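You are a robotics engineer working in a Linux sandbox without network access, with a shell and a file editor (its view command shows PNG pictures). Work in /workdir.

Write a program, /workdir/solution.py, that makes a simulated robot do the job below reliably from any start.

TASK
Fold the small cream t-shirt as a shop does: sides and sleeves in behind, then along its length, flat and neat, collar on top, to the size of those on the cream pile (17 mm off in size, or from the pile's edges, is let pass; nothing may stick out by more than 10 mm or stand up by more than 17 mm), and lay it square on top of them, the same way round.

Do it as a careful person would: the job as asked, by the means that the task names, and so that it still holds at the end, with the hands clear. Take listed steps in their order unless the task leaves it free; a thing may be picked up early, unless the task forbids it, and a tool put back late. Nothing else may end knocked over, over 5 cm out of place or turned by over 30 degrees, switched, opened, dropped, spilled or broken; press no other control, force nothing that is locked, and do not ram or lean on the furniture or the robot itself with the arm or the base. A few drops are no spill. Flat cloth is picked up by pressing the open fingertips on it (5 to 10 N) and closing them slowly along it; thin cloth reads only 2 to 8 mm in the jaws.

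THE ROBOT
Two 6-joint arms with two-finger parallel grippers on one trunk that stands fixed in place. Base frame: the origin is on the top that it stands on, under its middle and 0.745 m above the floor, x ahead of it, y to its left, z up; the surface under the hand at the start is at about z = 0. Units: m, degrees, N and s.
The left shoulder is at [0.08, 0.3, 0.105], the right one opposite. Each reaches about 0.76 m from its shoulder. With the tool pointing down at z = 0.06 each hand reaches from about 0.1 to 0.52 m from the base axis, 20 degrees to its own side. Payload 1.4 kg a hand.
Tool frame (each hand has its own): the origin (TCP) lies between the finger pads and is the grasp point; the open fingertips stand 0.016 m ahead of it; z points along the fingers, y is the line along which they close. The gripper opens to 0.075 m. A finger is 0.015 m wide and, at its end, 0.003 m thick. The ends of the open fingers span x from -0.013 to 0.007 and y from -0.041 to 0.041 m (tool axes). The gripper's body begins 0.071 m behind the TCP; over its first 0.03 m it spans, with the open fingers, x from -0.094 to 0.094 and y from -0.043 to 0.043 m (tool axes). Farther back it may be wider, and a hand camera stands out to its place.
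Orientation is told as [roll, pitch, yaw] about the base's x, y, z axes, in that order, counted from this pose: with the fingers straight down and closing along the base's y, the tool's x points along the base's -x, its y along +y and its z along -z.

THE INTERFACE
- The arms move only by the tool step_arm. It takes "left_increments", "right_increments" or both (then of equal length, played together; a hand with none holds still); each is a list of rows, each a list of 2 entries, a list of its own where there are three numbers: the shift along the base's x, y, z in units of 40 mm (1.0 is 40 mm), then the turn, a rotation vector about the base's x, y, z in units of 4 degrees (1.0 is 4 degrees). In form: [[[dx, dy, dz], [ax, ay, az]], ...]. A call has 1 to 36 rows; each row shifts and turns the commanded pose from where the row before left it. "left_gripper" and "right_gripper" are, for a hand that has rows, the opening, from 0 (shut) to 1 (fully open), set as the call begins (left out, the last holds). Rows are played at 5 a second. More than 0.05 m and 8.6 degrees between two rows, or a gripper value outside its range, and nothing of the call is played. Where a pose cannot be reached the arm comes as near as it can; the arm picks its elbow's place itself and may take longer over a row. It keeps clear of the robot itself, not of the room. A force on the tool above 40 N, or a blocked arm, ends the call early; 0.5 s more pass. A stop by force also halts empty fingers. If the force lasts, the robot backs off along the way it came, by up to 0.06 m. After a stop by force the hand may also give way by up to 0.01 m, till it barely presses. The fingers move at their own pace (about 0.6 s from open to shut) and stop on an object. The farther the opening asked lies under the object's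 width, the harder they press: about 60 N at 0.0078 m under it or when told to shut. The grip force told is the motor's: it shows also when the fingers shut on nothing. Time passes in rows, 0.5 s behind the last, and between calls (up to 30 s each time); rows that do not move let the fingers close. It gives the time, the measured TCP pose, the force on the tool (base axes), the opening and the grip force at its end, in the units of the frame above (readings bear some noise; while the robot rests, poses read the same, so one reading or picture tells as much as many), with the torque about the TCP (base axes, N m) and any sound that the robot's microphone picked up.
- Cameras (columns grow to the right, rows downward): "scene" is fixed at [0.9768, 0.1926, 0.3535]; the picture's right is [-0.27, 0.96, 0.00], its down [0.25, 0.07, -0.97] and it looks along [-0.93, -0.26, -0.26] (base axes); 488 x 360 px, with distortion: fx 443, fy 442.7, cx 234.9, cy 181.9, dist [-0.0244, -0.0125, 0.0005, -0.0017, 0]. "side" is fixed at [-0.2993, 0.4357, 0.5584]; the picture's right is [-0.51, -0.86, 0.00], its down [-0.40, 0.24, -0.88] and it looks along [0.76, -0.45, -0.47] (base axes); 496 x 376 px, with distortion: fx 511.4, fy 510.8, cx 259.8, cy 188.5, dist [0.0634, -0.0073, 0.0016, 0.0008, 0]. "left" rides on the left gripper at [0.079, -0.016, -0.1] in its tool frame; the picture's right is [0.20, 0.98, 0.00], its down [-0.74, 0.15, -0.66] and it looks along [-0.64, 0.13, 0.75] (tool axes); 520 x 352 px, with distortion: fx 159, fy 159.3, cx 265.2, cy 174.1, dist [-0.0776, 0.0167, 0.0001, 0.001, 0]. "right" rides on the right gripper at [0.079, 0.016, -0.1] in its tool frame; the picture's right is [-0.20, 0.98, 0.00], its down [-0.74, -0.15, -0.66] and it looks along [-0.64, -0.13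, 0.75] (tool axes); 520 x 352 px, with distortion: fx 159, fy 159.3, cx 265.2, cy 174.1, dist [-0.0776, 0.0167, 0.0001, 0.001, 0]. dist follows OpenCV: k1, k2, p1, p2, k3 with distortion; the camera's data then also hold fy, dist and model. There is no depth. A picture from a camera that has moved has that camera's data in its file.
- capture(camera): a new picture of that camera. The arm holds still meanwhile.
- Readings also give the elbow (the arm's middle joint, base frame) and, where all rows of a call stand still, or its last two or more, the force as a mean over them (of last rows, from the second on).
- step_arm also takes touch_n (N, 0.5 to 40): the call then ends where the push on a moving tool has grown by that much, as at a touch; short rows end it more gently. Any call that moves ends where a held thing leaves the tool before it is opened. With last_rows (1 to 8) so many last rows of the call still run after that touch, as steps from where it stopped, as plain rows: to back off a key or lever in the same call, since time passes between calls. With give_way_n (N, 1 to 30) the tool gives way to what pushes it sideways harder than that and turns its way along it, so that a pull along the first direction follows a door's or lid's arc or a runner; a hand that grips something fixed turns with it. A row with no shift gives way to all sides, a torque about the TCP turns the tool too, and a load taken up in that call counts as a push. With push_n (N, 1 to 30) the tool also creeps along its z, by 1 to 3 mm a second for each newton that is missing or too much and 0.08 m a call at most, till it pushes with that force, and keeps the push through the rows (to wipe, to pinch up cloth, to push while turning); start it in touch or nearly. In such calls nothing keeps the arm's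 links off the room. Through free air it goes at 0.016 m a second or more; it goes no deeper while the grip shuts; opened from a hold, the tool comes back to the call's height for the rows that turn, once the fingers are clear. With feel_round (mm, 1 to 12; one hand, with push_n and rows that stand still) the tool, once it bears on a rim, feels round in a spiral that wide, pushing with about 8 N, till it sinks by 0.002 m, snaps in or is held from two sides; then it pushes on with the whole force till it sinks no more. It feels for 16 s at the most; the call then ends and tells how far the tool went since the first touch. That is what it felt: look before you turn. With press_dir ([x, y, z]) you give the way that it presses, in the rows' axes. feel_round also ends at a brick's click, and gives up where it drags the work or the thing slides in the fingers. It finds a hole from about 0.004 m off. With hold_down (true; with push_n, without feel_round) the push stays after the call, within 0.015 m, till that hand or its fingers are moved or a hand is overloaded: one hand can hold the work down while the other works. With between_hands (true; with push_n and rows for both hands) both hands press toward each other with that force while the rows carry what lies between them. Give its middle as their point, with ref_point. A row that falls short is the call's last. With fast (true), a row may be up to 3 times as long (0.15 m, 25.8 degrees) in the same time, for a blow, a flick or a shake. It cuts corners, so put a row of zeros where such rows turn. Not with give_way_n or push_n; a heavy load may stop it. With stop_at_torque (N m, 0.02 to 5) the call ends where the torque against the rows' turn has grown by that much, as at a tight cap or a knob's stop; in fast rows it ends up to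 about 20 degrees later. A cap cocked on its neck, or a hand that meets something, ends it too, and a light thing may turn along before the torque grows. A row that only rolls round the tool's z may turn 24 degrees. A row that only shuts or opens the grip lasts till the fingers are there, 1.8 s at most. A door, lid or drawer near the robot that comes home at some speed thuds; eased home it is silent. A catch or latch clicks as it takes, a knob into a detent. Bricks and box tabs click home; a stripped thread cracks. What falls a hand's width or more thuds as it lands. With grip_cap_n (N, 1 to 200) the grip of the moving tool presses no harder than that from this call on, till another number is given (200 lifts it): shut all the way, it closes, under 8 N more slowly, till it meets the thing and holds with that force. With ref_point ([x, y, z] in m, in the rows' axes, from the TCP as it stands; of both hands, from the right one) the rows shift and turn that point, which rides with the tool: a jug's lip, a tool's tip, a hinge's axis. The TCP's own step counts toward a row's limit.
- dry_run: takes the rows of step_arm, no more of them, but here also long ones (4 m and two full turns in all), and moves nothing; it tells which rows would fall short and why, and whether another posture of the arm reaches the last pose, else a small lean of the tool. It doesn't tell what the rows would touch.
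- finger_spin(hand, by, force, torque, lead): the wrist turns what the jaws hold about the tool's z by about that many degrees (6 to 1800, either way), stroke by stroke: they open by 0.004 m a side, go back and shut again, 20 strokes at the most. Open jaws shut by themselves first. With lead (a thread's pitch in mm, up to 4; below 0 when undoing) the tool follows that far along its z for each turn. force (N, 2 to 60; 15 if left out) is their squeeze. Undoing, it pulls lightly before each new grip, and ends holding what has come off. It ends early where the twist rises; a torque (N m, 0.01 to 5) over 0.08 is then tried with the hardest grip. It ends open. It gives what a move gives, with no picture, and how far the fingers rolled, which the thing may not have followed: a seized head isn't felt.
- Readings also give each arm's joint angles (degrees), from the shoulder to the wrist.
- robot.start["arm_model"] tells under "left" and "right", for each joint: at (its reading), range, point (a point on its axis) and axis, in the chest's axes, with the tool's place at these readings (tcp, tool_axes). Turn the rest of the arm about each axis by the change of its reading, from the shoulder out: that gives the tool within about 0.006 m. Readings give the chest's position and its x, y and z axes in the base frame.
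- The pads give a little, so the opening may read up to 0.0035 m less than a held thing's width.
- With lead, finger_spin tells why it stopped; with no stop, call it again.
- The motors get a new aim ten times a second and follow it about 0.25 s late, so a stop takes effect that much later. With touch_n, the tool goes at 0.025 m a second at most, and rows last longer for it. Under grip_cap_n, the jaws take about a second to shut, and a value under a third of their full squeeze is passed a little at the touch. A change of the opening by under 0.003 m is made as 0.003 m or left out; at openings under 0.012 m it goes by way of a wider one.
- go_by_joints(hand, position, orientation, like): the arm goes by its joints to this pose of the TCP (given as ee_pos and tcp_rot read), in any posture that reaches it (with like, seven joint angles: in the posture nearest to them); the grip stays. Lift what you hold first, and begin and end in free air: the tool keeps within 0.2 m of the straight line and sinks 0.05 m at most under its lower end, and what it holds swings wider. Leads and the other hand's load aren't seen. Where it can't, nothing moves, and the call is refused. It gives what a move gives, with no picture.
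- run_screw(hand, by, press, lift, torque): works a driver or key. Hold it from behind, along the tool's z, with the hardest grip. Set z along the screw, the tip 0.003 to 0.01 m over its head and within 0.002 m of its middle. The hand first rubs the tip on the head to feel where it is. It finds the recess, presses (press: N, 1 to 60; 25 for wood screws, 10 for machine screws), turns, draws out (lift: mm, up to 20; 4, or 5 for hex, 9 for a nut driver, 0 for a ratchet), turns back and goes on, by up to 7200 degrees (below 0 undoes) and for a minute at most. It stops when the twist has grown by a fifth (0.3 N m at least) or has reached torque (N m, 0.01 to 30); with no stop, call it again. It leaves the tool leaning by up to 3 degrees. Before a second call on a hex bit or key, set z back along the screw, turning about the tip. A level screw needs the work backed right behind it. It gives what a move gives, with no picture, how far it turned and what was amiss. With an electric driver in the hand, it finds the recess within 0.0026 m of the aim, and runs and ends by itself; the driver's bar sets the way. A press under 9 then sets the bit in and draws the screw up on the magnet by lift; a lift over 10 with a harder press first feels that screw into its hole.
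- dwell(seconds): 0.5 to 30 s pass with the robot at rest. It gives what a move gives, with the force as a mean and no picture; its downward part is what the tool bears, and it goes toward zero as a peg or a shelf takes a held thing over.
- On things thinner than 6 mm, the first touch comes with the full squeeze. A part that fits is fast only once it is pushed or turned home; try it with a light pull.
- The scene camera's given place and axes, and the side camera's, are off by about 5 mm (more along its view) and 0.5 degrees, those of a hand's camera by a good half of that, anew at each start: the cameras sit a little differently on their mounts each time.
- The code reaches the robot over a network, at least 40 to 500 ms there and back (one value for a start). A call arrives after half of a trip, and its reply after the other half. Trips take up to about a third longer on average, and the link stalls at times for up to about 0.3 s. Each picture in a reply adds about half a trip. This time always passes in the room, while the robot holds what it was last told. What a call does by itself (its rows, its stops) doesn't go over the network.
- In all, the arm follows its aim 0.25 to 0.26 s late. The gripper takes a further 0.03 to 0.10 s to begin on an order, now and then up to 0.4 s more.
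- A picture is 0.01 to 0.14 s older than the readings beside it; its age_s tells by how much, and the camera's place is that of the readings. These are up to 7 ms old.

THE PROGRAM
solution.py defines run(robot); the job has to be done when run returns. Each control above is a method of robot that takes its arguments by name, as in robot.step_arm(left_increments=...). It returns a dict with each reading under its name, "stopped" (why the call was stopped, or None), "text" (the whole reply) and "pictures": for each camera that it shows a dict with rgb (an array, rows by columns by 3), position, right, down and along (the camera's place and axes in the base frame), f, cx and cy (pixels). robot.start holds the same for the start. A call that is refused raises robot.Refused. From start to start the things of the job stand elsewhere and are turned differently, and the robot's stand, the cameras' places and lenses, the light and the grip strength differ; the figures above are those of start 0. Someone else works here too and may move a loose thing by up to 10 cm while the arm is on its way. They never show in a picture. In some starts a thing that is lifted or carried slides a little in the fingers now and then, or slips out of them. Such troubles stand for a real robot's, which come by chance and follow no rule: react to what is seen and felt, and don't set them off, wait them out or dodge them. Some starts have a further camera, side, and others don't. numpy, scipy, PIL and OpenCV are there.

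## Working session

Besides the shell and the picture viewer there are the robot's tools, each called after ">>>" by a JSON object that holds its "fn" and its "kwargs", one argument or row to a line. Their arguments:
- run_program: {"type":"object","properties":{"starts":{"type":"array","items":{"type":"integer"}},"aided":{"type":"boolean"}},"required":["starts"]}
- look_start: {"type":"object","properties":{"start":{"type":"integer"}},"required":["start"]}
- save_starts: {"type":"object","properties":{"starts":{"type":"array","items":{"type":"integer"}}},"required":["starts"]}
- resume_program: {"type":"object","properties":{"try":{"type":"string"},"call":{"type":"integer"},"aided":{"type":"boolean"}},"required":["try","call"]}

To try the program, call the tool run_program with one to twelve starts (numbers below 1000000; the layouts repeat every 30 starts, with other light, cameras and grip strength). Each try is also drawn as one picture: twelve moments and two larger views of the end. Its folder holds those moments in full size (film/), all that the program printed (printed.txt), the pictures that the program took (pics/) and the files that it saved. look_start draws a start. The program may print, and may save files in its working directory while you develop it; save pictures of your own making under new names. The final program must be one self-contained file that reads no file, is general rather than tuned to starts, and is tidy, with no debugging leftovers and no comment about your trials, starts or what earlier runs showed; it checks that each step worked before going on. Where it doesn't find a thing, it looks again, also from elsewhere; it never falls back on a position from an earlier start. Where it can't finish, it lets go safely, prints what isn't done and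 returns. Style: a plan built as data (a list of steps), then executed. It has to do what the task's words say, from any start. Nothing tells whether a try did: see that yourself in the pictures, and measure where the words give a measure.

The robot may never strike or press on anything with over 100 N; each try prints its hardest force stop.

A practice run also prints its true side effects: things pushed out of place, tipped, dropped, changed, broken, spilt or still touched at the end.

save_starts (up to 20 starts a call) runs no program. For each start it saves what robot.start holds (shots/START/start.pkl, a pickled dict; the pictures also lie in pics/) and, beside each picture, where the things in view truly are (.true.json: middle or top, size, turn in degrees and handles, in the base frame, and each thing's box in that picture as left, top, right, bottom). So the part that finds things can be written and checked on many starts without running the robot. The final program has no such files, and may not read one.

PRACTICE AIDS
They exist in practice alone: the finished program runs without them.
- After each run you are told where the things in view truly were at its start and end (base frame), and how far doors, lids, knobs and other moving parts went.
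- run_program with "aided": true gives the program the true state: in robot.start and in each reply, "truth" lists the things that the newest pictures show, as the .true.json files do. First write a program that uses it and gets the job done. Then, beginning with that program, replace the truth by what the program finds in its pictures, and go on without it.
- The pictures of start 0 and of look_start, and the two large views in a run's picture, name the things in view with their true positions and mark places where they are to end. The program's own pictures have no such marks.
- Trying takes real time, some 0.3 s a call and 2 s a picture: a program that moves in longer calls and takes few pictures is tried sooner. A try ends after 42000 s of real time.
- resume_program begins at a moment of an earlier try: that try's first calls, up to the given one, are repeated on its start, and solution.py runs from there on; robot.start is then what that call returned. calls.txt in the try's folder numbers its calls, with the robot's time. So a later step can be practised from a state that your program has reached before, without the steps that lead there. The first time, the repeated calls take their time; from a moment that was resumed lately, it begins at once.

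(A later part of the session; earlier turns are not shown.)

```bash
cd /workdir && cat src/dev.py src/vary.py src/exp5.py sim.py res.py steps.py sides.py prof.py top.py crop.py; ls runs; ls runs/022_start6
```

```text
# ================= development only
import os, pickle, time, traceback
np.set_printoptions(precision=1, suppress=True, linewidth=220)
START = int(os.getcwd().split('start')[-1].split('_')[0]) if 'start' in os.getcwd() else -1
_f = open('log.txt', 'w'); _t0 = time.time(); _J = []; _n = [0]; _views = []; _calls = []; _truth = []
def log(*a): print(*a, file=_f, flush=True)
def _wrap(cls, name, before=None, after=None):
    orig = getattr(cls, name)
    def f(self, *a, **k):
        if before: before(self, *a, **k)
        r = orig(self, *a, **k)
        if after: after(self, r, *a, **k)
        return r
    setattr(cls, name, f); return f
def _snap(tag, cams=('scene', 'side')):
    rig = _J[0].rig
    for c in cams:
        try: r = rig.robot.capture(camera=c)
        except Exception: continue
        _n[0] += 1; cv2.imwrite('s%03d_%s_%s.jpg' % (_n[0], tag, c), r['pictures'][c]['rgb'][:, :, ::-1], [1, 93])
        if 'truth' in r: _truth.append((_n[0], tag, r['truth']))
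def _before(rig, rows, **k): _calls.append(dict(q0=rig.q.copy(), pose0=list(rig.poses), trail=rig.trailing.copy(), rows=rows, k=k))
def _play(rig, ok, rows, **k):
    r = rig.reply; j = _J[0]; _calls[-1].update(q1=rig.q.copy(), pose1=list(rig.poses), ok=ok, text=r['text'])
    why = '' if ok else 'CUT %s ' % r['stopped'] + ' / '.join(l for l in r['text'].split('\n') if 'reach' in l or 'stop' in l or 'sound' in l)
    log('t%.0f w%.0f n%d' % (r['t'], time.time() - _t0, len(next(iter(rows.values())))), *('%s=%s' % (a[:4], b) for a, b in k.items() if a != 'press_dir'), 'tips', *(j.tips() * 1e3), 'gap', rig.gaps * 1e3, 'Fz', *[r[s + '_contact_force'][2] for s in SIDES], why)
_wrap(Rig, 'play', before=_before, after=_play)
def _follow(rig, ok, path, **k):
    j = _J[0]; want = np.array([(lambda c: c[0] + c[1] @ FINGERTIP)(a.chain(q)) for a, q in zip(j.planner.true_arms, path[-1])])
    log('      miss', *((j.tips() - want) * 1e3), 'dq', np.degrees(np.abs(rig.q - path[-1]).max(1)))
    _calls[-1]['path'] = np.array(path)
    if rig.gaps.max() < 0.015 and _step_now[0] > 2: _snap('held')
_wrap(Rig, 'follow', after=_follow)
def _overlay(W, v, things, z=2):
    im = v.lens['rgb']; im = np.clip(im * (235 / np.percentile(im, 97)), 0, 255).astype(np.uint8)[:, :, ::-1]; im = cv2.resize(im, None, fx=z, fy=z, interpolation=cv2.INTER_CUBIC)
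    for t in things:
        seen = W.edges(v, t, np.arange(-2, 2.1))[3]
        for p, s in zip(v.project(t.outline()), seen): cv2.circle(im, tuple(np.round((p + .5) * z - .5).astype(int).tolist()), 2, (0, 200, 0) if s else (0, 0, 255), -1)
        for p in t.marks(v)[1]: cv2.circle(im, tuple(np.round((p + .5) * z - .5).astype(int).tolist()), 3, (255, 255, 0), 1)
    return im
def _obs(W, shares, v, things, **k):
    _n[0] += 1; cv2.imwrite('s%03d_fit_%s.jpg' % (_n[0], v.side), _overlay(W, v, things), [1, 85])
    rot, sh = W.correction(v.side, v.q); tip = rot @ (v.tcp + v.tool @ FINGERTIP) + sh; s = W.shirt.values
    log('   fit%d' % _n[0], v.side[0], np.array(shares) * 100, 'tip own', W.shirt.own(tip) * 1e3, 'z%.1f' % (tip[2] * 1e3), 'marks', len(W.shirt.marks(v)[0]), 'shirt', s[:3] * [1e3, 1e3, 57.3], s[3:] * 1e3 if W.shirt.folded else '', 'pile', W.pile.values * [1e3, 1e3, 57.3, 1e3])
    _views.append(dict(n=_n[0], pic=v.lens, side=v.side, q=v.q, tcp=v.tcp, tool=v.tool, gap=v.gap, place=v.place, axes=v.axes, read_place=v.read_place, obstacles=v.obstacles, shirt=s.copy(), folded=list(W.shirt.folded), pile=W.pile.values.copy()))
_wrap(World, 'observe', after=_obs)
_wrap(Job, '__init__', after=lambda j, r, robot: _J.append(j))
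def _top(j, r, goals):
    for v in r:
        j.world.settle(v); _views.append(dict(n=-_n[0], step=_step_now[0], pic=v.lens, side=v.side, q=v.q, tcp=v.tcp, tool=v.tool, gap=v.gap, place=v.place, axes=v.axes, read_place=v.read_place, obstacles=v.obstacles, shirt=j.shirt.values.copy(), folded=list(j.shirt.folded), pile=j.pile.values.copy()))
_wrap(Job, 'look_from', after=_top); _step_now = [0]; _count = [0]
class _Robot:
    def __init__(s, robot, start): s.robot, s.start, s.Refused = robot, start, robot.Refused
    def __getattr__(s, name):
        def f(**k): _count[0] += 1; return getattr(s.robot, name)(**k)
        return f
def _plain(x):
    if isinstance(x, Spot): return ('Spot', [_plain(y) for y in x])
    if isinstance(x, dict): return {k: _plain(v) for k, v in x.items()}
    if isinstance(x, (list, tuple)): return [_plain(y) for y in x]
    return x
def _unplain(x):
    if isinstance(x, tuple): return Spot(*x[1])
    if isinstance(x, dict): return {k: _unplain(v) for k, v in x.items()}
    if isinstance(x, list): return [_unplain(y) for y in x]
    return x
def _save(j, i):
    W, g = j.world, j.rig
    pickle.dump(dict(start=dict(g.robot.start), mean=W.mean, cov=W.cov, last_q=W.last_q, folded=j.shirt.folded, extent=j.shirt.extent, apart=j.planner.apart, print_image=j.shirt.print_image, trailing=g.trailing, lens=g.lens_shifts, reply={k: v for k, v in g.reply.items() if k != 'pictures'}, count=_count[0], held=_plain(getattr(j, 'held', None))), open('job%d.pkl' % i, 'wb'))
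def _load(j, S):
    W, g = j.world, j.rig
    W.adopt(S['mean']); W.cov, W.last_q, j.shirt.folded, j.shirt.print_image, g.trailing, g.lens_shifts = (S[k] for k in ('cov', 'last_q', 'folded', 'print_image', 'trailing', 'lens'))
    j.shirt.extent = S.get('extent', Shirt.LENGTH); j.planner.apart = S.get('apart', 0); j.shirt.retrace(); g.read(S['reply']); j.planner.true_arms = [W.true_arm(s) for s in SIDES]; j.keep_clear_of_pile(); j.held = _unplain(S['held']); _count[0] = S['count']
def _step(i, name, fn):
    def f(job, **k):
        if i < _first[0]: return
        if i > 1: _save(job, i)
        _step_now[0] = i; log('==', i, name, 'call', _count[0]); r = fn(job, **k)
        if fn.__name__ == 'inspect': _snap('end')
        elif fn.__name__.startswith('fold_'): _snap('fold')
        elif fn.__name__ == 'take_up': _snap('grip', ('left', 'right'))
        return r
    return f
PLAN[:] = [(n, _step(i, n, f), a) for i, (n, f, a) in enumerate(PLAN)]
_run = run; _first = [0]; RESUME = None
def run(robot):
    global START
    start = robot.start
    if RESUME:
        S = pickle.load(open('/workdir/runs/%s/job%d.pkl' % RESUME[:2], 'rb')); start = S['start']; _first[0] = RESUME[-1]; START = 'R'
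        _wrap(Job, '__init__', after=lambda j, r, robot: _load(j, S))
    for k, v in VARY.get(START, {}).items(): setattr(globals()[k.split('.')[0]], k.split('.')[1], v)
    log('start', START, RESUME, VARY.get(START))
    for t in start.get('truth', []):
        if 'shirt' in t['name']: log('   truth', {k: v for k, v in t.items() if k in ('centre', 'yaw', 'neck', 'own_corners')})
    try: _run(_Robot(robot, start))
    except Exception: log(traceback.format_exc()); print(traceback.format_exc()[-400:])
    pickle.dump(dict(cams={c: {k: np.array(v) for k, v in p.items() if k != 'rgb'} for c, p in start['pictures'].items()}, views=_views, calls=_calls, truth=_truth, start={k: v for k, v in start.items() if k != 'pictures'}), open('views.pkl', 'wb'))
VARY = {}

# ---- experiment: snapshots after each leg of the cross folds
def _carry(orig):
    def f(j, fold, waypoints, postures, count, **k):
        if type(fold).__name__ in X.get('fine', ()):
            rest = waypoints, postures
            while count > 0: n = min(2, count); rest = orig(j, fold, *rest, n, **k); count -= n
            return rest
        return orig(j, fold, waypoints, postures, count, **k)
    return f
Job.carry = _carry(Job.carry)
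"""Kinematic stand-in for the robot: runs the Job's planning on the true layouts."""
import sys,pickle,time,numpy as np
from lay import layout
src=''.join(open('/workdir/src/%s.py'%n).read() for n in ('p1','p2','p3')); exec(src,globals())
np.set_printoptions(precision=0,suppress=True,linewidth=220)
class Fake:
    class Refused(Exception): pass
    def __init__(s,n):
        s.start=pickle.load(open(f'/workdir/shots/{n%30}/start.pkl','rb')); s.A=[Arm(s.start,h) for h in SIDES]
        s.q=np.array([a.rest for a in s.A]); s.pose=[list(a.chain(q)[:2]) for a,q in zip(s.A,s.q)]; s.gap=[.075,.075]; s.trace=[]; s.t=0; s.tag=''
        s.real=[p[0] for p in s.pose]; s.start.update(s.reply())
    def reply(s):
        r=dict(t=s.t,stopped=None,text='')
        for k,h in enumerate(SIDES):
            r[h+'_ee_pos']=s.real[k]; r[h+'_tcp_rot']=Rotation.from_matrix(s.pose[k][1]@TOOL_DOWN).as_euler('xyz',degrees=True)
            r[h+'_joint angles']=np.insert(np.degrees(s.q[k]),2,0); r[h+'_finger_gap']=s.gap[k]; r[h+'_contact_force']=[0,0,0]
        return r
    def dry_run(s,**k): return dict(text='every row is in reach')
    def step_arm(s,**k):
        n=len(k.get('left_increments') or k['right_increments'])
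        for i in range(n):
            for j,h in enumerate(SIDES):
                if h+'_increments' in k:
                    d,a=np.array(k[h+'_increments'][i]); s.pose[j]=[s.pose[j][0]+.04*d,turn(np.radians(4)*a)@s.pose[j][1]]
                    if 'push_n' in k: s.pose[j][0]=s.pose[j][0]-UP*((s.pose[j][0]+s.pose[j][1]@FINGERTIP)[2]-.002+.018)
                    s.real[j]=s.pose[j][0]+UP*max(0,.002-(s.pose[j][0]+s.pose[j][1]@FINGERTIP)[2])
                    s.q[j]=s.A[j].angles_for(s.real[j],s.pose[j][1],s.q[j])
                    if h+'_gripper' in k: s.gap[j]=max(k[h+'_gripper']*.075,s.thick)
            s.trace.append((s.tag,s.q.copy()))
        assert len(s.trace)<2500
        s.t+=n*.2+.8; return s.reply()
    thick=.0033
def truth(n):
    sh,pt,_=layout(n); N=np.array(sh['neck']); c=np.array(sh['own_corners']); v=(c[0]+c[1])/2-N
    return [N[0],N[1],np.arctan2(v[1],v[0])],[*pt['centre'][:2],np.radians(pt['yaw']+270)]
def make(n):
    Rig.TRAIL=np.zeros(6); R=Fake(n); j=Job(R); sh,pl=truth(n)
    j.world.forget(j.world.slots[j.shirt][:3],sh,Shirt.SPREAD[:3]); j.world.forget(j.world.slots[j.pile][:3],pl,Pile.SPREAD[:3]); j.keep_clear_of_pile()
    j.rig.view=lambda side:None; j.fit=lambda views,things:np.ones((len(views),len(things)))
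    R.notes=[]; carry=j.carry
    def c(fold,w,*a,**k):
        r=carry(fold,w,*a,**k); goal=w[len(w)-len(r[0])-1]; tp=j.tips(); e=max(np.linalg.norm(t-goal[h].place) for t,h in zip(tp,SIDES))
        T=[a.chain(q)[1] for a,q in zip(R.A,R.q)]; ln=unit(tp[0]-tp[1])
        e=[np.linalg.norm(t-goal[h].place)*1e3 for t,h in zip(tp,SIDES)]
        if isinstance(fold,Transfer): R.notes.append('|e%.0f'%max(e)+' l%+.0f%+.0f'%tuple(np.degrees(np.arcsin(t[:,2]@ln))*g for t,g in zip(T,(-1,1)))+' p%+.0f%+.0f'%tuple(np.degrees(np.arctan2(t[:,2]@j.pile.along,-t[2,2])) for t in T) if len(r[0]) in (0,5) else '')
        elif isinstance(fold,HalfFold) and not r[0]: R.notes.append('H x%.0f e%.0f ln%+.0f%+.0f'%(tp[:,0].mean()*1e3,max(e),*[np.degrees(np.arctan2(-t[:,2]@j.shirt.along,-t[2,2])) for t in T]))
        elif not r[0]: R.notes.append('e%.0f'%max(e))
        return r
    j.carry=c
    return R,j
if __name__=='__main__':
    out={}
    for n in map(int,sys.argv[2:]):
        R,j=make(n); t=time.time()
        try:
            for name,step,a in PLAN[1:]: R.tag=name; step(j,**a)
        except AssertionError: print('diverged',R.tag); continue
        out[n]=R.trace; Q=np.array([q for _,q in R.trace]); B=[a.balls(a.chain(Q[:,k])) for k,a in enumerate(R.A)]
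        g=(np.linalg.norm(B[0][:,:,None]-B[1][:,None],axis=-1)-Arm.RADII[:,None]-Arm.RADII).min((1,2))
        sg=np.min([(np.linalg.norm(b[:,Arm.WRIST][:,:,None]-b[:,Arm.UPPER][:,None],axis=-1)-Arm.RADII[Arm.WRIST][:,None]-Arm.RADII[Arm.UPPER]).min((1,2)) for b in B],0)
        lim=np.min([np.degrees(np.minimum(Q[:,k]-a.low,a.high-Q[:,k])).min(1) for k,a in enumerate(R.A)],0)
        st=lambda i:[p[0] for p in PLAN].index(R.trace[i][0]); print(n,'aa%.0f@%d'%(g.min()*1e3,st(g.argmin())),'self%.0f@%d'%(sg.min()*1e3,st(sg.argmin())),'lim%.0f@%d'%(lim.min(),st(lim.argmin())),*[x for x in R.notes if x],flush=True)
    pickle.dump(out,open(sys.argv[1],'wb'))
import pickle,sys,glob,numpy as np
np.set_printoptions(precision=0,suppress=True,linewidth=220)
for d in sys.argv[1:]:
    D=pickle.load(open(d+'/views.pkl','rb'))
    T=[t for t in D['truth'] if t[1]=='end']
    th={(x['name'],x['centre'][2]):x for t in T for x in t[2]}
    if not T: print(d,'no end'); continue
    sh=[x for x in th.values() if 'neck' in x][0]; pl=max([x for x in th.values() if 'folded' in x['name']]+[x for x in D['start']['truth'] if 'folded' in x['name']],key=lambda x:x['centre'][2])
    a=np.radians(pl['yaw']+270); al=np.array([np.cos(a),np.sin(a),0]); ac=np.cross([0,0,1],al); M=np.array([ac,al,[0,0,1]]); c=np.array(pl['centre'])*[1,1,0]; f=lambda p:(np.array(p)-c)@M.T*1e3
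    print(d[5:],'c',f(sh['centre']),'top',sh['top_z'],'neck',f(sh['neck']),'corn',*f(sh['corners']),'own',*f(sh['own_corners']))
# the shirt at each snapshot from the first length step on: in the frame of its neck and sides (flat), or the pile's (end)
import pickle,sys,numpy as np
np.set_printoptions(precision=0,suppress=True,linewidth=220)
for d in sys.argv[1:]:
    D=pickle.load(open(d+'/views.pkl','rb')); last=None; print(d)
    for n,tag,t in D['truth']:
        X=[x for x in t if 'neck' in x]
        if not X or (last and last[0]==n-1 and last[1]==tag and not last[2]): last=(n,tag,True) if X else last; continue
        last=(n,tag,False); x=X[0]; O=np.array(x['own_corners']); C=np.array(x['corners']); N=np.array(x['neck']); f=lambda a,b:np.linalg.norm(a-b)*1e3
        o=np.argsort(np.linalg.norm(C-N,axis=1)); s='%3d %-5s hem%3.0f slv%3.0f top%3.0f'%(n,tag,f(O[0],O[1]),f(O[2],O[3]),x['top_z']*1e3)
        if tag!='held':
            al=(C[o[2:]].mean(0)-N)*[1,1,0]; al/=np.linalg.norm(al); M=np.array([np.cross([0,0,1],al),al,[0,0,1]]); g=lambda p:np.round((p-N*[1,1,0])@M.T*1e3).astype(int)
            s+=' W%.0f/%.0f own %s corn %s'%(f(C[o[0]],C[o[1]]),f(C[o[2]],C[o[3]]),' '.join(map(str,g(O))),' '.join(map(str,g(C[o]))))
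        print(s)
# the side folds: true places of the sleeve tips, hem corners and outline corners across the shirt, after each fold
import pickle,sys,glob,numpy as np
for d in sys.argv[1:]:
    D=pickle.load(open(d+'/views.pkl','rb')); F=[]
    for n,tag,t in D['truth']:
        X=[x for x in t if 'neck' in x]
        if tag=='fold' and X and not (F and F[-1][0]==n-1): F.append((n,X[0]))
    x=F[1][1]; C=np.array(x['corners']); N=np.array(x['neck']); o=np.argsort(np.linalg.norm(C-N,axis=1))
    al=(C[o[2:]].mean(0)-N)*[1,1,0]; al/=np.linalg.norm(al); ac=np.cross([0,0,1],al); g=lambda p:np.round((np.array(p)-N)@ac*1e3).astype(int)
    s=d[5:].replace('_start','s')
    for n,x in F[:2]:
        C=np.array(x['corners']); o=np.argsort((C-N)@al)
        s+=' | neck %d collar %s hem %s own %s'%(g(x['neck']),np.sort(g(C[o[:2]])),np.sort(g(C[o[2:]])),g(x['own_corners']))
    print(s)
# hem corners, sleeve tips and neck (x, z) at each snapshot
import pickle,sys,numpy as np
np.set_printoptions(precision=0,suppress=True,linewidth=220)
for d in sys.argv[1:]:
    D=pickle.load(open(d+'/views.pkl','rb')); last=None; print(d)
    for n,tag,t in D['truth']:
        X=[x for x in t if 'neck' in x]
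        if not X: continue
        x=X[0]; O=np.array(x['own_corners'])*1e3
        if last is not None and last[0]==n-1 and last[1]==tag and not last[2]: last=(n,tag,True); continue
        last=(n,tag,False); f=np.linalg.norm
        print(n,tag,'hem',O[0],O[1],'d%.0f'%f(O[0]-O[1]),'slv',O[2],O[3],'d%.0f'%f(O[2]-O[3]),'neck',np.array(x['neck'])*1e3,'top%.0f'%(x['top_z']*1e3))
# top.py out cols size run ... -> the end, seen from above by the near hand, in the estimated pile frame; also the strip before the last fold with run:strip
import sys,pickle,glob,cv2,numpy as np
exec(''.join(open('/workdir/src/%s.py'%n).read() for n in ('p1','p2')),globals())
def load(run): return pickle.load(open(glob.glob('/workdir/runs/'+run.replace('s','_start')+'')[0]+'/views.pkl','rb'))
def mk(d):
    v=View(d['pic'],d['side'],d['q'],d['tcp'],d['tool'],d['gap']); v.place,v.axes,v.obstacles=d['place'],d['axes'],d['obstacles']; return v
if __name__=='__main__':
  out,cols,size=sys.argv[1],int(sys.argv[2]),int(sys.argv[3]); ims=[]
  for run in sys.argv[4:]:
    D=load(run.split(':')[0]); V=[d for d in D['views'] if 'step' in d]; V=V[-2:]; P=Pile(); P.values=V[-1]['pile']
    d=min(V,key=lambda d:np.linalg.norm(d['place'][:2]-P.values[:2])); v=mk(d); h=.16
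    g=np.stack(np.meshgrid(np.linspace(h,-h,size),np.linspace(-h,h,size)),-1)*[-1,1]; px=v.project(P.lay(g*[-1,1],.052)).astype(np.float32)
    im=cv2.remap(d['pic']['rgb'][:,:,::-1].copy(),px[...,0],px[...,1],cv2.INTER_CUBIC); im=np.clip(im*(240/np.percentile(im,98)),0,255).astype(np.uint8)
    f=lambda p:tuple(np.round((np.array(p)*[-1,1]+h)/(2*h)*size).astype(int).tolist())
    cv2.rectangle(im,f((-.0945,-.1145)),f((.0945,.1145)),(0,200,0),1); cv2.rectangle(im,f((-.1115,-.1315)),f((.1115,.1315)),(0,0,255),1); cv2.putText(im,run,(4,16),0,.5,(255,255,0),1); ims.append(im)
  while len(ims)%cols: ims.append(0*ims[0])
  cv2.imwrite(out,np.vstack([np.hstack(ims[i:i+cols]) for i in range(0,len(ims),cols)]),[1,88])
# crop.py out cols size run:tag:index ...  -> crops around the shirt (truth centre) from the fixed cameras
import sys,glob,pickle,json,cv2,numpy as np
out,cols,size=sys.argv[1],int(sys.argv[2]),int(sys.argv[3]); ims=[]
for spec in sys.argv[4:]:
    run,tag,idx=spec.split(':')[:3]; d='runs/'+run.replace('s','_start'); D=pickle.load(open(d+'/views.pkl','rb'))
    for cam in (spec.split(':')[3:] or ('scene','side')):
        fs=sorted(glob.glob(f'{d}/s*_{tag}_{cam}.jpg'))
        if not fs: continue
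        f=fs[int(idx)]; n=int(f.split('/')[-1][1:4]); im=cv2.imread(f)
        T=[x for m,_,t in D['truth'] if abs(m-n)<=1 for x in t if 'neck' in x]; c=np.array(T[0]['centre']); p=D['cams'][cam]
        l=(c-p['position'])@np.array([p['right'],p['down'],p['along']]).T; u=l[:2]/l[2]*p['f']+[p['cx'],p['cy']]; h=(0.17 if tag in('held','end','gone') else .26)*p['f']/l[2]
        s=size/(2*h); im=cv2.warpAffine(im,np.array([[s,0,size/2-s*u[0]],[0,s,size/2-s*u[1]]]),(size,size),flags=cv2.INTER_CUBIC)
        im=np.clip((im/np.percentile(im,99))**.85*250,0,255).astype(np.uint8); cv2.putText(im,f'{run} {n} {tag}',(4,16),0,.5,(0,255,255),1); ims.append(im)
while len(ims)%cols: ims.append(0*ims[0])
cv2.imwrite(out,np.vstack([np.hstack(ims[i:i+cols]) for i in range(0,len(ims),cols)]),[1,88])
004_start1
005_start12
005_start6
006_start13
006_start14
006_start16
006_start24
006_start25
006_start9
007_start12
007_start18
007_start26
007_start48
008_start1
008_start20
008_start9
009_start1
010_start1
010_start6
011_start12
011_start9
012_start1
012_start12
012_start18
012_start20
012_start6
012_start9
013_start1
013_start102
013_start12
013_start31
013_start39
013_start42
013_start61
013_start69
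013_start72
013_start9
013_start91
013_start99
014_start1
014_start12
014_start18
014_start6
015_start6
016_start6
017_start6
018_start6
019_start6
020_start6
021_start6
022_start6
calls.txt
film.png
job3.pkl
job4.pkl
job5.pkl
job6.pkl
job7.pkl
job8.pkl
log.txt
printed.txt
s001_fit_left.jpg
s002_fit_right.jpg
s003_fit_left.jpg
s004_fit_right.jpg
s005_fit_left.jpg
s006_fit_right.jpg
s007_fit_left.jpg
s008_fit_right.jpg
s009_fit_left.jpg
s010_fit_right.jpg
s011_held_scene.jpg
s012_held_side.jpg
s013_held_scene.jpg
s014_held_side.jpg
s015_held_scene.jpg
s016_held_side.jpg
s017_fit_left.jpg
s018_fit_right.jpg
s019_fold_scene.jpg
s020_fold_side.jpg
s021_fit_left.jpg
s022_fit_right.jpg
s023_fit_left.jpg
s024_fit_right.jpg
s025_fit_left.jpg
s026_fit_right.jpg
s027_fit_left.jpg
s028_fit_right.jpg
s029_held_scene.jpg
s030_held_side.jpg
s031_held_scene.jpg
s032_held_side.jpg
s033_fit_left.jpg
s034_fit_right.jpg
s035_fold_scene.jpg
s036_fold_side.jpg
s037_fit_left.jpg
s038_fit_right.jpg
s039_fit_left.jpg
s040_fit_right.jpg
s041_fit_left.jpg
s042_fit_right.jpg
s043_fit_left.jpg
s044_fit_right.jpg
s045_fit_left.jpg
s046_fit_right.jpg
s047_fit_left.jpg
s048_fit_right.jpg
s049_grip_left.jpg
s050_grip_right.jpg
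s051_held_scene.jpg
s052_held_side.jpg
s053_held_scene.jpg
s054_held_side.jpg
s055_held_scene.jpg
s056_held_side.jpg
s057_held_scene.jpg
s058_held_side.jpg
s059_end_scene.jpg
s060_end_side.jpg
solution.py
views.pkl
```

```bash
cd /workdir && export OMP_NUM_THREADS=1 OPENBLAS_NUM_THREADS=1 && nproc && cut -c1-230 runs/022_start6/log.txt | head -90 && python crop.py v/a.jpg 4 380 022s6:fold:0 022s6:held:3 022s6:held:4 022s6:fold:1 022s6:held:5 022s6:end:0 && python prof.py runs/022_start6
```

```text
1
start R ('014_start6', 4, 3) None
   truth {'centre': [0.44, -0.145, 0.002], 'own_corners': [[0.22, 0.036, 0.002], [0.198, -0.296, 0.002], [0.537, -0.405, 0.003], [0.572, 0.099, 0.003]], 'neck': [0.643, -0.159, 0.002]}
   truth {'centre': [0.252, 0.23, 0.031], 'yaw': -81.0}
   truth {'centre': [0.254, 0.227, 0.01], 'yaw': -83.0}
== 3 turn the hem in behind call 61
t111 w6 n29 open=0.05 tips [323.7  28.   58.8] [308.1 -74.4  68.4] gap [49.7 50. ] Fz 0.4 1.7 
      miss [1.7 1.4 0.8] [-2.7  1.2 10.4] dq [0.5 1.6]
   fit1 l [85.9] tip own [-52.5 317.4] z56.4 marks 1 shirt [633.4 -65.2 172.3] [  1.8   2.1 -27.2   6.7  85.5  83.7  -3.5  99.1  76.4  -5.9] pile [244.3 228.9 189.7  -1.7]
   fit2 r [96.3] tip own [ 50.  328.7] z70.6 marks 1 shirt [637.  -65.7 172. ] [ -1.1   2.3 -14.1   8.8  86.6  87.9  -1.4 103.4  75.7  -6. ] pile [243.6 228.7 189.9  -1.8]
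t114 w9 n6 tips [324.7  29.5  33.2] [315.1 -80.9  33.7] gap [49.7 50. ] Fz 0.1 -0.1 
      miss [-0.8 -0.6  0.2] [ 1.3 -0.8  0.7] dq [0.7 0.4]
   fit3 l [88.2] tip own [-50.7 322.4] z32.3 marks 1 shirt [636.8 -65.6 172. ] [ -1.    1.1 -12.1   8.9  86.6  87.9  -1.3 103.   75.4  -5.9] pile [243.6 228.6 189.9  -1.8]
   fit4 r [86.9] tip own [ 61.1 314.6] z34.3 marks 0 shirt [636.5 -65.8 171.7] [ -2.3   1.7 -13.7   9.   85.   89.6  -0.7 104.4  74.4  -5.8] pile [243.7 228.8 189.8  -1.9]
t117 w16 n4 tips [325.3  30.4  16.2] [314.8 -79.9  16.7] gap [49.7 50. ] Fz 0.7 -0.1 
      miss [ 0.1 -0.6  0.2] [1.1 0.1 0.7] dq [0.4 0.2]
   fit5 l [93.2] tip own [-49.6 320.7] z16.3 marks 0 shirt [636.3 -65.6 171.7] [ -2.4   1.  -11.6   8.8  85.1  89.9  -0.6 104.1  73.9  -5.7] pile [243.7 228.7 189.9  -1.9]
   fit6 r [78.2] tip own [ 61.1 315.4] z16.7 marks 0 shirt [636.1 -65.7 171.6] [ -3.    0.4 -17.3   8.9  84.3  90.7  -0.2 104.7  73.2  -5.5] pile [243.8 228.8 189.8  -1.9]
t120 w37 n5 tips [325.9  33.2  15.4] [312.5 -79.7  15.8] gap [49.7 50. ] Fz 0.4 0.6 
      miss [ 1.1  1.7 -0.6] [-0.8  0.4 -0.2] dq [0.5 0.5]
   fit7 l [95.3] tip own [-51.4 321.5] z15.1 marks 0 shirt [636.  -65.7 171.6] [ -3.3   0.3 -16.8   8.8  84.3  90.7  -0.2 104.5  73.1  -5.3] pile [243.7 228.8 189.8  -1.9]
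   fit8 r [80.2] tip own [ 62.1 316.9] z16.0 marks 0 shirt [635.9 -65.8 171.5] [ -3.8  -0.5 -21.8   8.9  83.9  91.4   0.  105.   72.6  -5.2] pile [243.8 228.9 189.8  -2. ]
t123 w62 n8 push=7.0 tips [327.4  26.9   2.6] [315.1 -78.2  10.2] gap [49.7 50. ] Fz 5.6 8.5 
   fit9 l [95.] tip own [-45.1 319.6] z2.8 marks 0 shirt [636.  -65.8 171.4] [ -3.6   0.4 -23.9   8.8  83.9  91.6  -0.1 105.2  71.9  -5. ] pile [243.8 228.9 189.8  -2. ]
   fit10 r [75.] tip own [ 60.8 315.3] z10.7 marks 0 shirt [635.8 -65.7 171.4] [ -3.8   0.2 -27.2   8.9  84.1  92.1  -0.2 105.5  71.7  -5.1] pile [243.9 228.9 189.8  -2. ]
t130 w159 n6 push=7.0 open=0.0 tips [328.6  21.1   2.1] [320.8 -73.3  10.8] gap [6.5 6.1] Fz 8.9 7.4 
t132 w174 n3 tips [326.5  23.    3.4] [316.4 -76.9  12.9] gap [6.5 6.1] Fz 2.1 0.7 
t135 w209 n9 tips [385.9  30.5  90.3] [379.3 -90.  113.2] gap [6.5 5.4] Fz -0.8 -0.8 
      miss [-11.4  10.4 -20.6] [-7.6 -3.8 -1.2] dq [2.6 1.6]
t138 w240 n6 tips [347.7  26.8  84.6] [335.5 -85.7  85.7] gap [6.5 5.4] Fz 0.6 -0.2 
      miss [0.3 1.6 1.9] [-1.8 -3.9 -1.8] dq [0.7 0.6]
t141 w277 n8 tips [290.6  34.2  22.7] [280.7 -74.5  30.5] gap [6.5 5.4] Fz 0.8 1.8 
      miss [2.4 2.9 1.8] [3.7 0.8 5.4] dq [1.  0.6]
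t148 w336 n3 open=0.028 tips [290.4  34.2  22.2] [280.7 -74.3  30.3] gap [28.4 28.4] Fz 1.0 0.4 
t150 w347 n7 tips [276.8  46.3  99.9] [265.7 -91.  102.4] gap [28.4 28.4] Fz -1.0 -0.9 
      miss [ 0.1 -1.9  0.4] [ 1.6  2.  -1.7] dq [0.7 0.9]
t160 w354 n23 open=0.075 tips [482.1 111.5 139.1] [ 427.  -195.   139.3] gap [74.9 74.9] Fz -1.9 -0.4 
      miss [-2.3 -0.1  2.2] [-2.3 -1.6  0.2] dq [0.7 1.1]
   fit17 l [94.6] tip own [-153.3  131.4] z141.1 marks 1 shirt [589.7 -61.2 171.3] [ -4.4   2.3 -30.5   8.4  84.8  92.   -0.4 103.6  71.8  -5.1] pile [245.2 228.4 189.8  -2. ]
   fit18 r [100.] tip own [155.4 137.3] z139.7 marks 1 shirt [589.7 -62.1 170.5] [ -6.5  -0.  -37.3   8.6  83.9  91.2  -1.3 104.1  72.2  -5.2] pile [245.  228.7 189.9  -2.1]
== 4 fold the shirt in half along its length call 95
t168 w361 n26 open=0.05 tips [395.1  30.4  50.9] [380.8 -88.9  52.9] gap [50. 50.] Fz 0.0 0.7 
      miss [ 0.9  2.2 -7.1] [ 0.5 -2.  -5.1] dq [1.  0.9]
   fit21 l [68.8] tip own [-63.7 204.1] z50.6 marks 0 shirt [588.8 -63.2 170.6] [ -7.2   0.2 -46.5   8.8  84.   90.5  -1.7 102.1  72.5  -4.7] pile [245.4 228.6 189.8  -2.4]
   fit22 r [80.6] tip own [ 61.8 196.3] z52.5 marks 0 shirt [587.7 -62.2 170.6] [ -7.4  -0.6 -46.2   8.5  83.7  90.8  -1.5 102.1  72.2  -4.4] pile [245.7 228.5 189.8  -2.4]
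t171 w366 n4 tips [392.7  28.1  32.5] [377.6 -86.7  33. ] gap [50. 50.] Fz 0.5 0.4 
      miss [ 0.4  0.4 -0.5] [-0.6 -0.1 -0. ] dq [0.3 0.5]
   fit23 l [73.8] tip own [-56.6 207.2] z34.5 marks 0 shirt [587.9 -62.4 170.6] [ -7.3  -0.4 -53.4   8.7  84.   90.5  -1.9 101.   72.5  -4.2] pile [245.9 228.3 189.8  -2.4]
   fit24 r [79.7] tip own [ 59.1 202.6] z32.0 marks 0 shirt [587.5 -62.  170.7] [ -7.3  -1.  -53.5   8.6  83.7  90.6  -1.6 101.   72.2  -4. ] pile [246.  228.2 189.8  -2.4]
t173 w376 n4 tips [392.9  26.8  22.6] [378.2 -86.   20.8] gap [50. 50.] Fz 1.0 1.5 
      miss [ 0.9 -0.4  6.6] [0.2 0.8 4.8] dq [1.1 0.9]
   fit25 l [83.] tip own [-55.6 205.9] z23.8 marks 0 shirt [587.6 -62.  170.8] [ -7.1   0.1 -55.6   8.7  84.   90.2  -1.7 100.2  72.6  -3.8] pile [246.1 228.1 189.7  -2.4]
   fit26 r [78.2] tip own [ 57.5 201.7] z21.0 marks 0 shirt [587.3 -61.7 170.8] [ -6.8  -0.2 -57.    8.5  84.1  90.2  -1.5  99.9  72.4  -3.5] pile [246.2 228.1 189.7  -2.4]
t177 w404 n8 push=7.0 tips [395.1  23.6   9.3] [381.6 -81.5  10.8] gap [50.  49.7] Fz 6.7 6.3 
   fit27 l [84.4] tip own [-53.2 203.1] z10.6 marks 0 shirt [587.3 -61.6 170.9] [ -6.6   1.  -57.    8.6  84.3  90.   -1.5  99.3  72.5  -3.3] pile [246.2 228.  189.7  -2.4]
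   fit28 r [71.1] tip own [ 52.3 199.5] z11.5 marks 0 shirt [587.2 -61.4 170.9] [ -6.6   0.7 -57.7   8.5  84.6  90.1  -1.6  99.3  72.5  -3.3] pile [246.3 227.9 189.7  -2.4]
t184 w498 n6 push=7.0 open=0.0 tips [399.   18.6   9.5] [386.3 -76.6  11.2] gap [5.  6.5] Fz 8.8 7.9 
t186 w514 n3 tips [398.4  19.3  11.2] [381.7 -79.5  13.2] gap [5.  6.5] Fz 1.9 0.0 
t188 w543 n8 tips [315.9  39.3  76.9] [300.1 -78.6  74.8] gap [4.7 6.5] Fz 0.4 -0.1 
      miss [-7.3  6.6 -8.6] [ -8.5  -5.8 -10.7] dq [1.2 1.2]
t193 w587 n15 tips [150.2  56.   28.9] [136.9 -53.2  25.7] gap [4.7 6.5] Fz 1.6 1.7 
      miss [1.1 2.2 3.3] [ 2.6 -1.9  0.9] dq [1.1 0.8]
t195 w610 n3 open=0.028 tips [149.4  58.   26.4] [136.8 -53.3  24.8] gap [27.7 28.4] Fz 0.5 1.1 
t197 w622 n7 tips [142.   79.   99.3] [114.5 -69.9  99.6] gap [27.7 28.4] Fz -1.9 -0.4 
      miss [ 1.  -2.2 -0.2] [-1.5  0.5  1.6] dq [0.7 0.6]
t207 w630 n22 open=0.075 tips [262.8 149.7 124.7] [315.9 -91.9 144.7] gap [74.9 74.9] Fz -0.5 0.0 
      miss [-1.5  1.9 -2.1] [-1.8 -2.8 -1.1] dq [0.9 0.7]
   fit33 l [100.] tip own [-155.    91.3] z123.4 marks 0 shirt [333.9 -18.1 172.6] [ -6.6   0.2 -58.4   8.5  84.5  90.3  -1.7  99.5  72.4  -3.4] pile [247.6 225.9 189.6  -2.4]
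   fit34 r [48.5] tip own [76.1 10.2] z144.0 marks 0 shirt [333.9 -18.1 172.6] [ -6.6   0.2 -58.4   8.5  84.5  90.3  -1.7  99.5  72.4  -3.4] pile [247.6 225.9 189.6  -2.4]
== 5 look at the pile again call 123
t213 w636 n14 open=0.075 tips [126.3 277.9 200.7] [153.8 132.5 194.7] gap [74.9 74.9] Fz 1.3 -0.1 
      miss [ 1.9 -3.   1.3] [ 5.1 -0.4 -5. ] dq [0.8 1.3]
   fit37 l [97.4] tip own [-266.9  245.9] z194.7 marks 0 shirt [332.5 -17.9 172.6] [ -7.1  -0.3 -59.2   8.6  84.5  90.3  -1.7  99.3  72.3  -3.3] pile [247.5 225.9 189.6  -2.2]
   fit38 r [97.1] tip own [-129.9  197.1] z201.3 marks 0 shirt [332.7 -18.4 172.7] [ -7.2  -0.3 -58.8   8.5  84.5  90.3  -1.7  99.4  72.2  -3.3] pile [247.8 224.8 189.6  -2.6]
t216 w639 n5 open=0.075 tips [174.6 291.3 159. ] [200.3 143.5 176.7] gap [74.9 74.9] Fz 0.3 -2.1 
      miss [-0.4  2.4 -1.1] [-3.  -1.2  7.1] dq [1.2 1. ]
   fit39 l [100.] tip own [-287.6  195.8] z159.2 marks 0 shirt [332.6 -18.3 172.7] [ -7.3  -0.5 -59.    8.5  84.5  90.4  -1.7  99.3  72.2  -3.3] pile [247.9 224.8 189.6  -2.6]
   fit40 r [94.7] tip own [-144.1  152.1] z177.1 marks 0 shirt [332.6 -18.4 172.7] [ -7.4  -0.5 -59.1   8.5  84.5  90.4  -1.7  99.4  72.1  -3.3] pile [247.9 224.6 189.6  -2.8]
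== 6 take the shirt up by its shoulders call 129
t220 w643 n12 open=0.05 tips [295.3  67.4  59.6] [276.6 -76.2  51.6] gap [50. 50.] Fz -0.5 0.0 
      miss [-0.   0.3  1.6] [-3.   1.6 -6.4] dq [0.4 0.7]
   fit41 l [59.] tip own [-81.2  43.3] z61.1 marks 0 shirt [329.1 -19.4 172. ] [ -7.6   1.9 -55.7   8.5  84.5  90.1  -1.5  99.4  72.5  -3.6] pile [248.4 224.7 189.7  -2.9]
   fit42 r [60.] tip own [60.4 44.3] z49.7 marks 0 shirt [329.3 -21.2 172. ] [ -7.2   3.  -51.3   8.3  84.8  90.   -1.3 100.4  72.3  -3.9] pile [248.3 224.7 189.7  -2.9]
t223 w649 n5 tips [292.5  67.2  32.1] [276.5 -82.   33.6] gap [50. 50.] Fz 0.3 0.4 
      miss [-1.1  2.  -0.9] [ 1.3 -1.5  0.6] dq [0.7 0.4]
   fit43 l [62.2] tip own [-82.  48.] z32.2 marks 0 shirt [328.8 -21.1 171.9] [ -7.1   3.6 -49.9   8.2  84.8  90.   -1.3 100.6  72.4  -4.1] pile [248.3 224.7 189.7  -2.9]
   fit44 r [61.] tip own [66.  42.5] z33.9 marks 0 shirt [328.6 -21.8 171.7] [ -7.    3.7 -49.5   8.2  85.1  90.   -1.4 100.8  72.4  -4.2] pile [248.2 224.7 189.7  -2.9]
t225 w657 n4 tips [293.4  64.4  15.7] [274.2 -82.1  18.4] gap [50. 50.] Fz 0.1 0.3 
      miss [-0.1 -0.6 -0.3] [-0.  -1.   2.4] dq [0.1 0.7]
   fit45 l [61.3] tip own [-80.3  47.1] z15.2 marks 0 shirt [328.4 -21.7 171.7] [ -7.    3.8 -49.    8.2  85.1  90.   -1.4 100.8  72.4  -4.2] pile [248.2 224.7 189.7  -2.9]
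   fit46 r [63.9] tip own [66.4 44.7] z18.6 marks 0 shirt [328.4 -22.  171.6] [ -7.    3.1 -49.8   8.2  84.9  90.   -1.4 100.9  72.3  -4.2] pile [248.1 224.7 189.8  -2.9]
runs/022_start6
11 held hem [359.   5.   2.] [369. -55.  12.] d62 slv [568.  16.  14.] [ 553. -111.    1.] d129 neck [629. -57.   2.] top124
13 held hem [371.   0.   2.] [359. -53.   4.] d54 slv [562.  18.  14.] [ 545. -109.    1.] d129 neck [621. -56.   2.] top101
15 held hem [364.  -4.   4.] [342. -64.   9.] d64 slv [533.  22.  14.] [ 517. -105.    1.] d129 neck [593. -51.   2.] top39
19 fold hem [365.  -3.   2.] [344. -63.   7.] d64 slv [533.  22.  14.] [ 517. -105.    1.] d129 neck [593. -51.   2.] top42
29 held hem [357.   0.   9.] [336. -62.   9.] d65 slv [414.  40.  14.] [395. -80.   1.] d122 neck [476. -31.   2.] top89
31 held hem [322.  12.   4.] [239. -47.  18.] d103 slv [272.  58.  22.] [274. -53.  17.] d111 neck [329. -14.   2.] top39
35 fold hem [324.  11.   4.] [241. -47.  18.] d102 slv [275.  58.  21.] [276. -53.  14.] d111 neck [333. -14.   2.] top39
49 grip hem [324.  12.   5.] [239. -47.  16.] d104 slv [274.  56.   9.] [274. -54.   4.] d110 neck [331. -11.   2.] top45
51 held hem [236.  37. 184.] [144. -31. 189.] d115 slv [179.  74. 192.] [181. -33. 182.] d107 neck [232.   9. 197.] top225
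53 held hem [171. 238. 249.] [101. 148. 230.] d116 slv [113. 258. 225.] [141. 162. 229.] d100 neck [168. 212. 259.] top288
55 held hem [329. 268.  69.] [259. 180.  80.] d113 slv [267. 287.  80.] [299. 193.  72.] d100 neck [335. 244.  85.] top118
57 held hem [338. 266.  52.] [273. 182.  61.] d107 slv [279. 291.  60.] [311. 194.  48.] d103 neck [349. 247.  60.] top94
59 end hem [337. 267.  49.] [274. 180.  62.] d108 slv [279. 291.  61.] [311. 194.  48.] d103 neck [352. 250.  43.] top87
```

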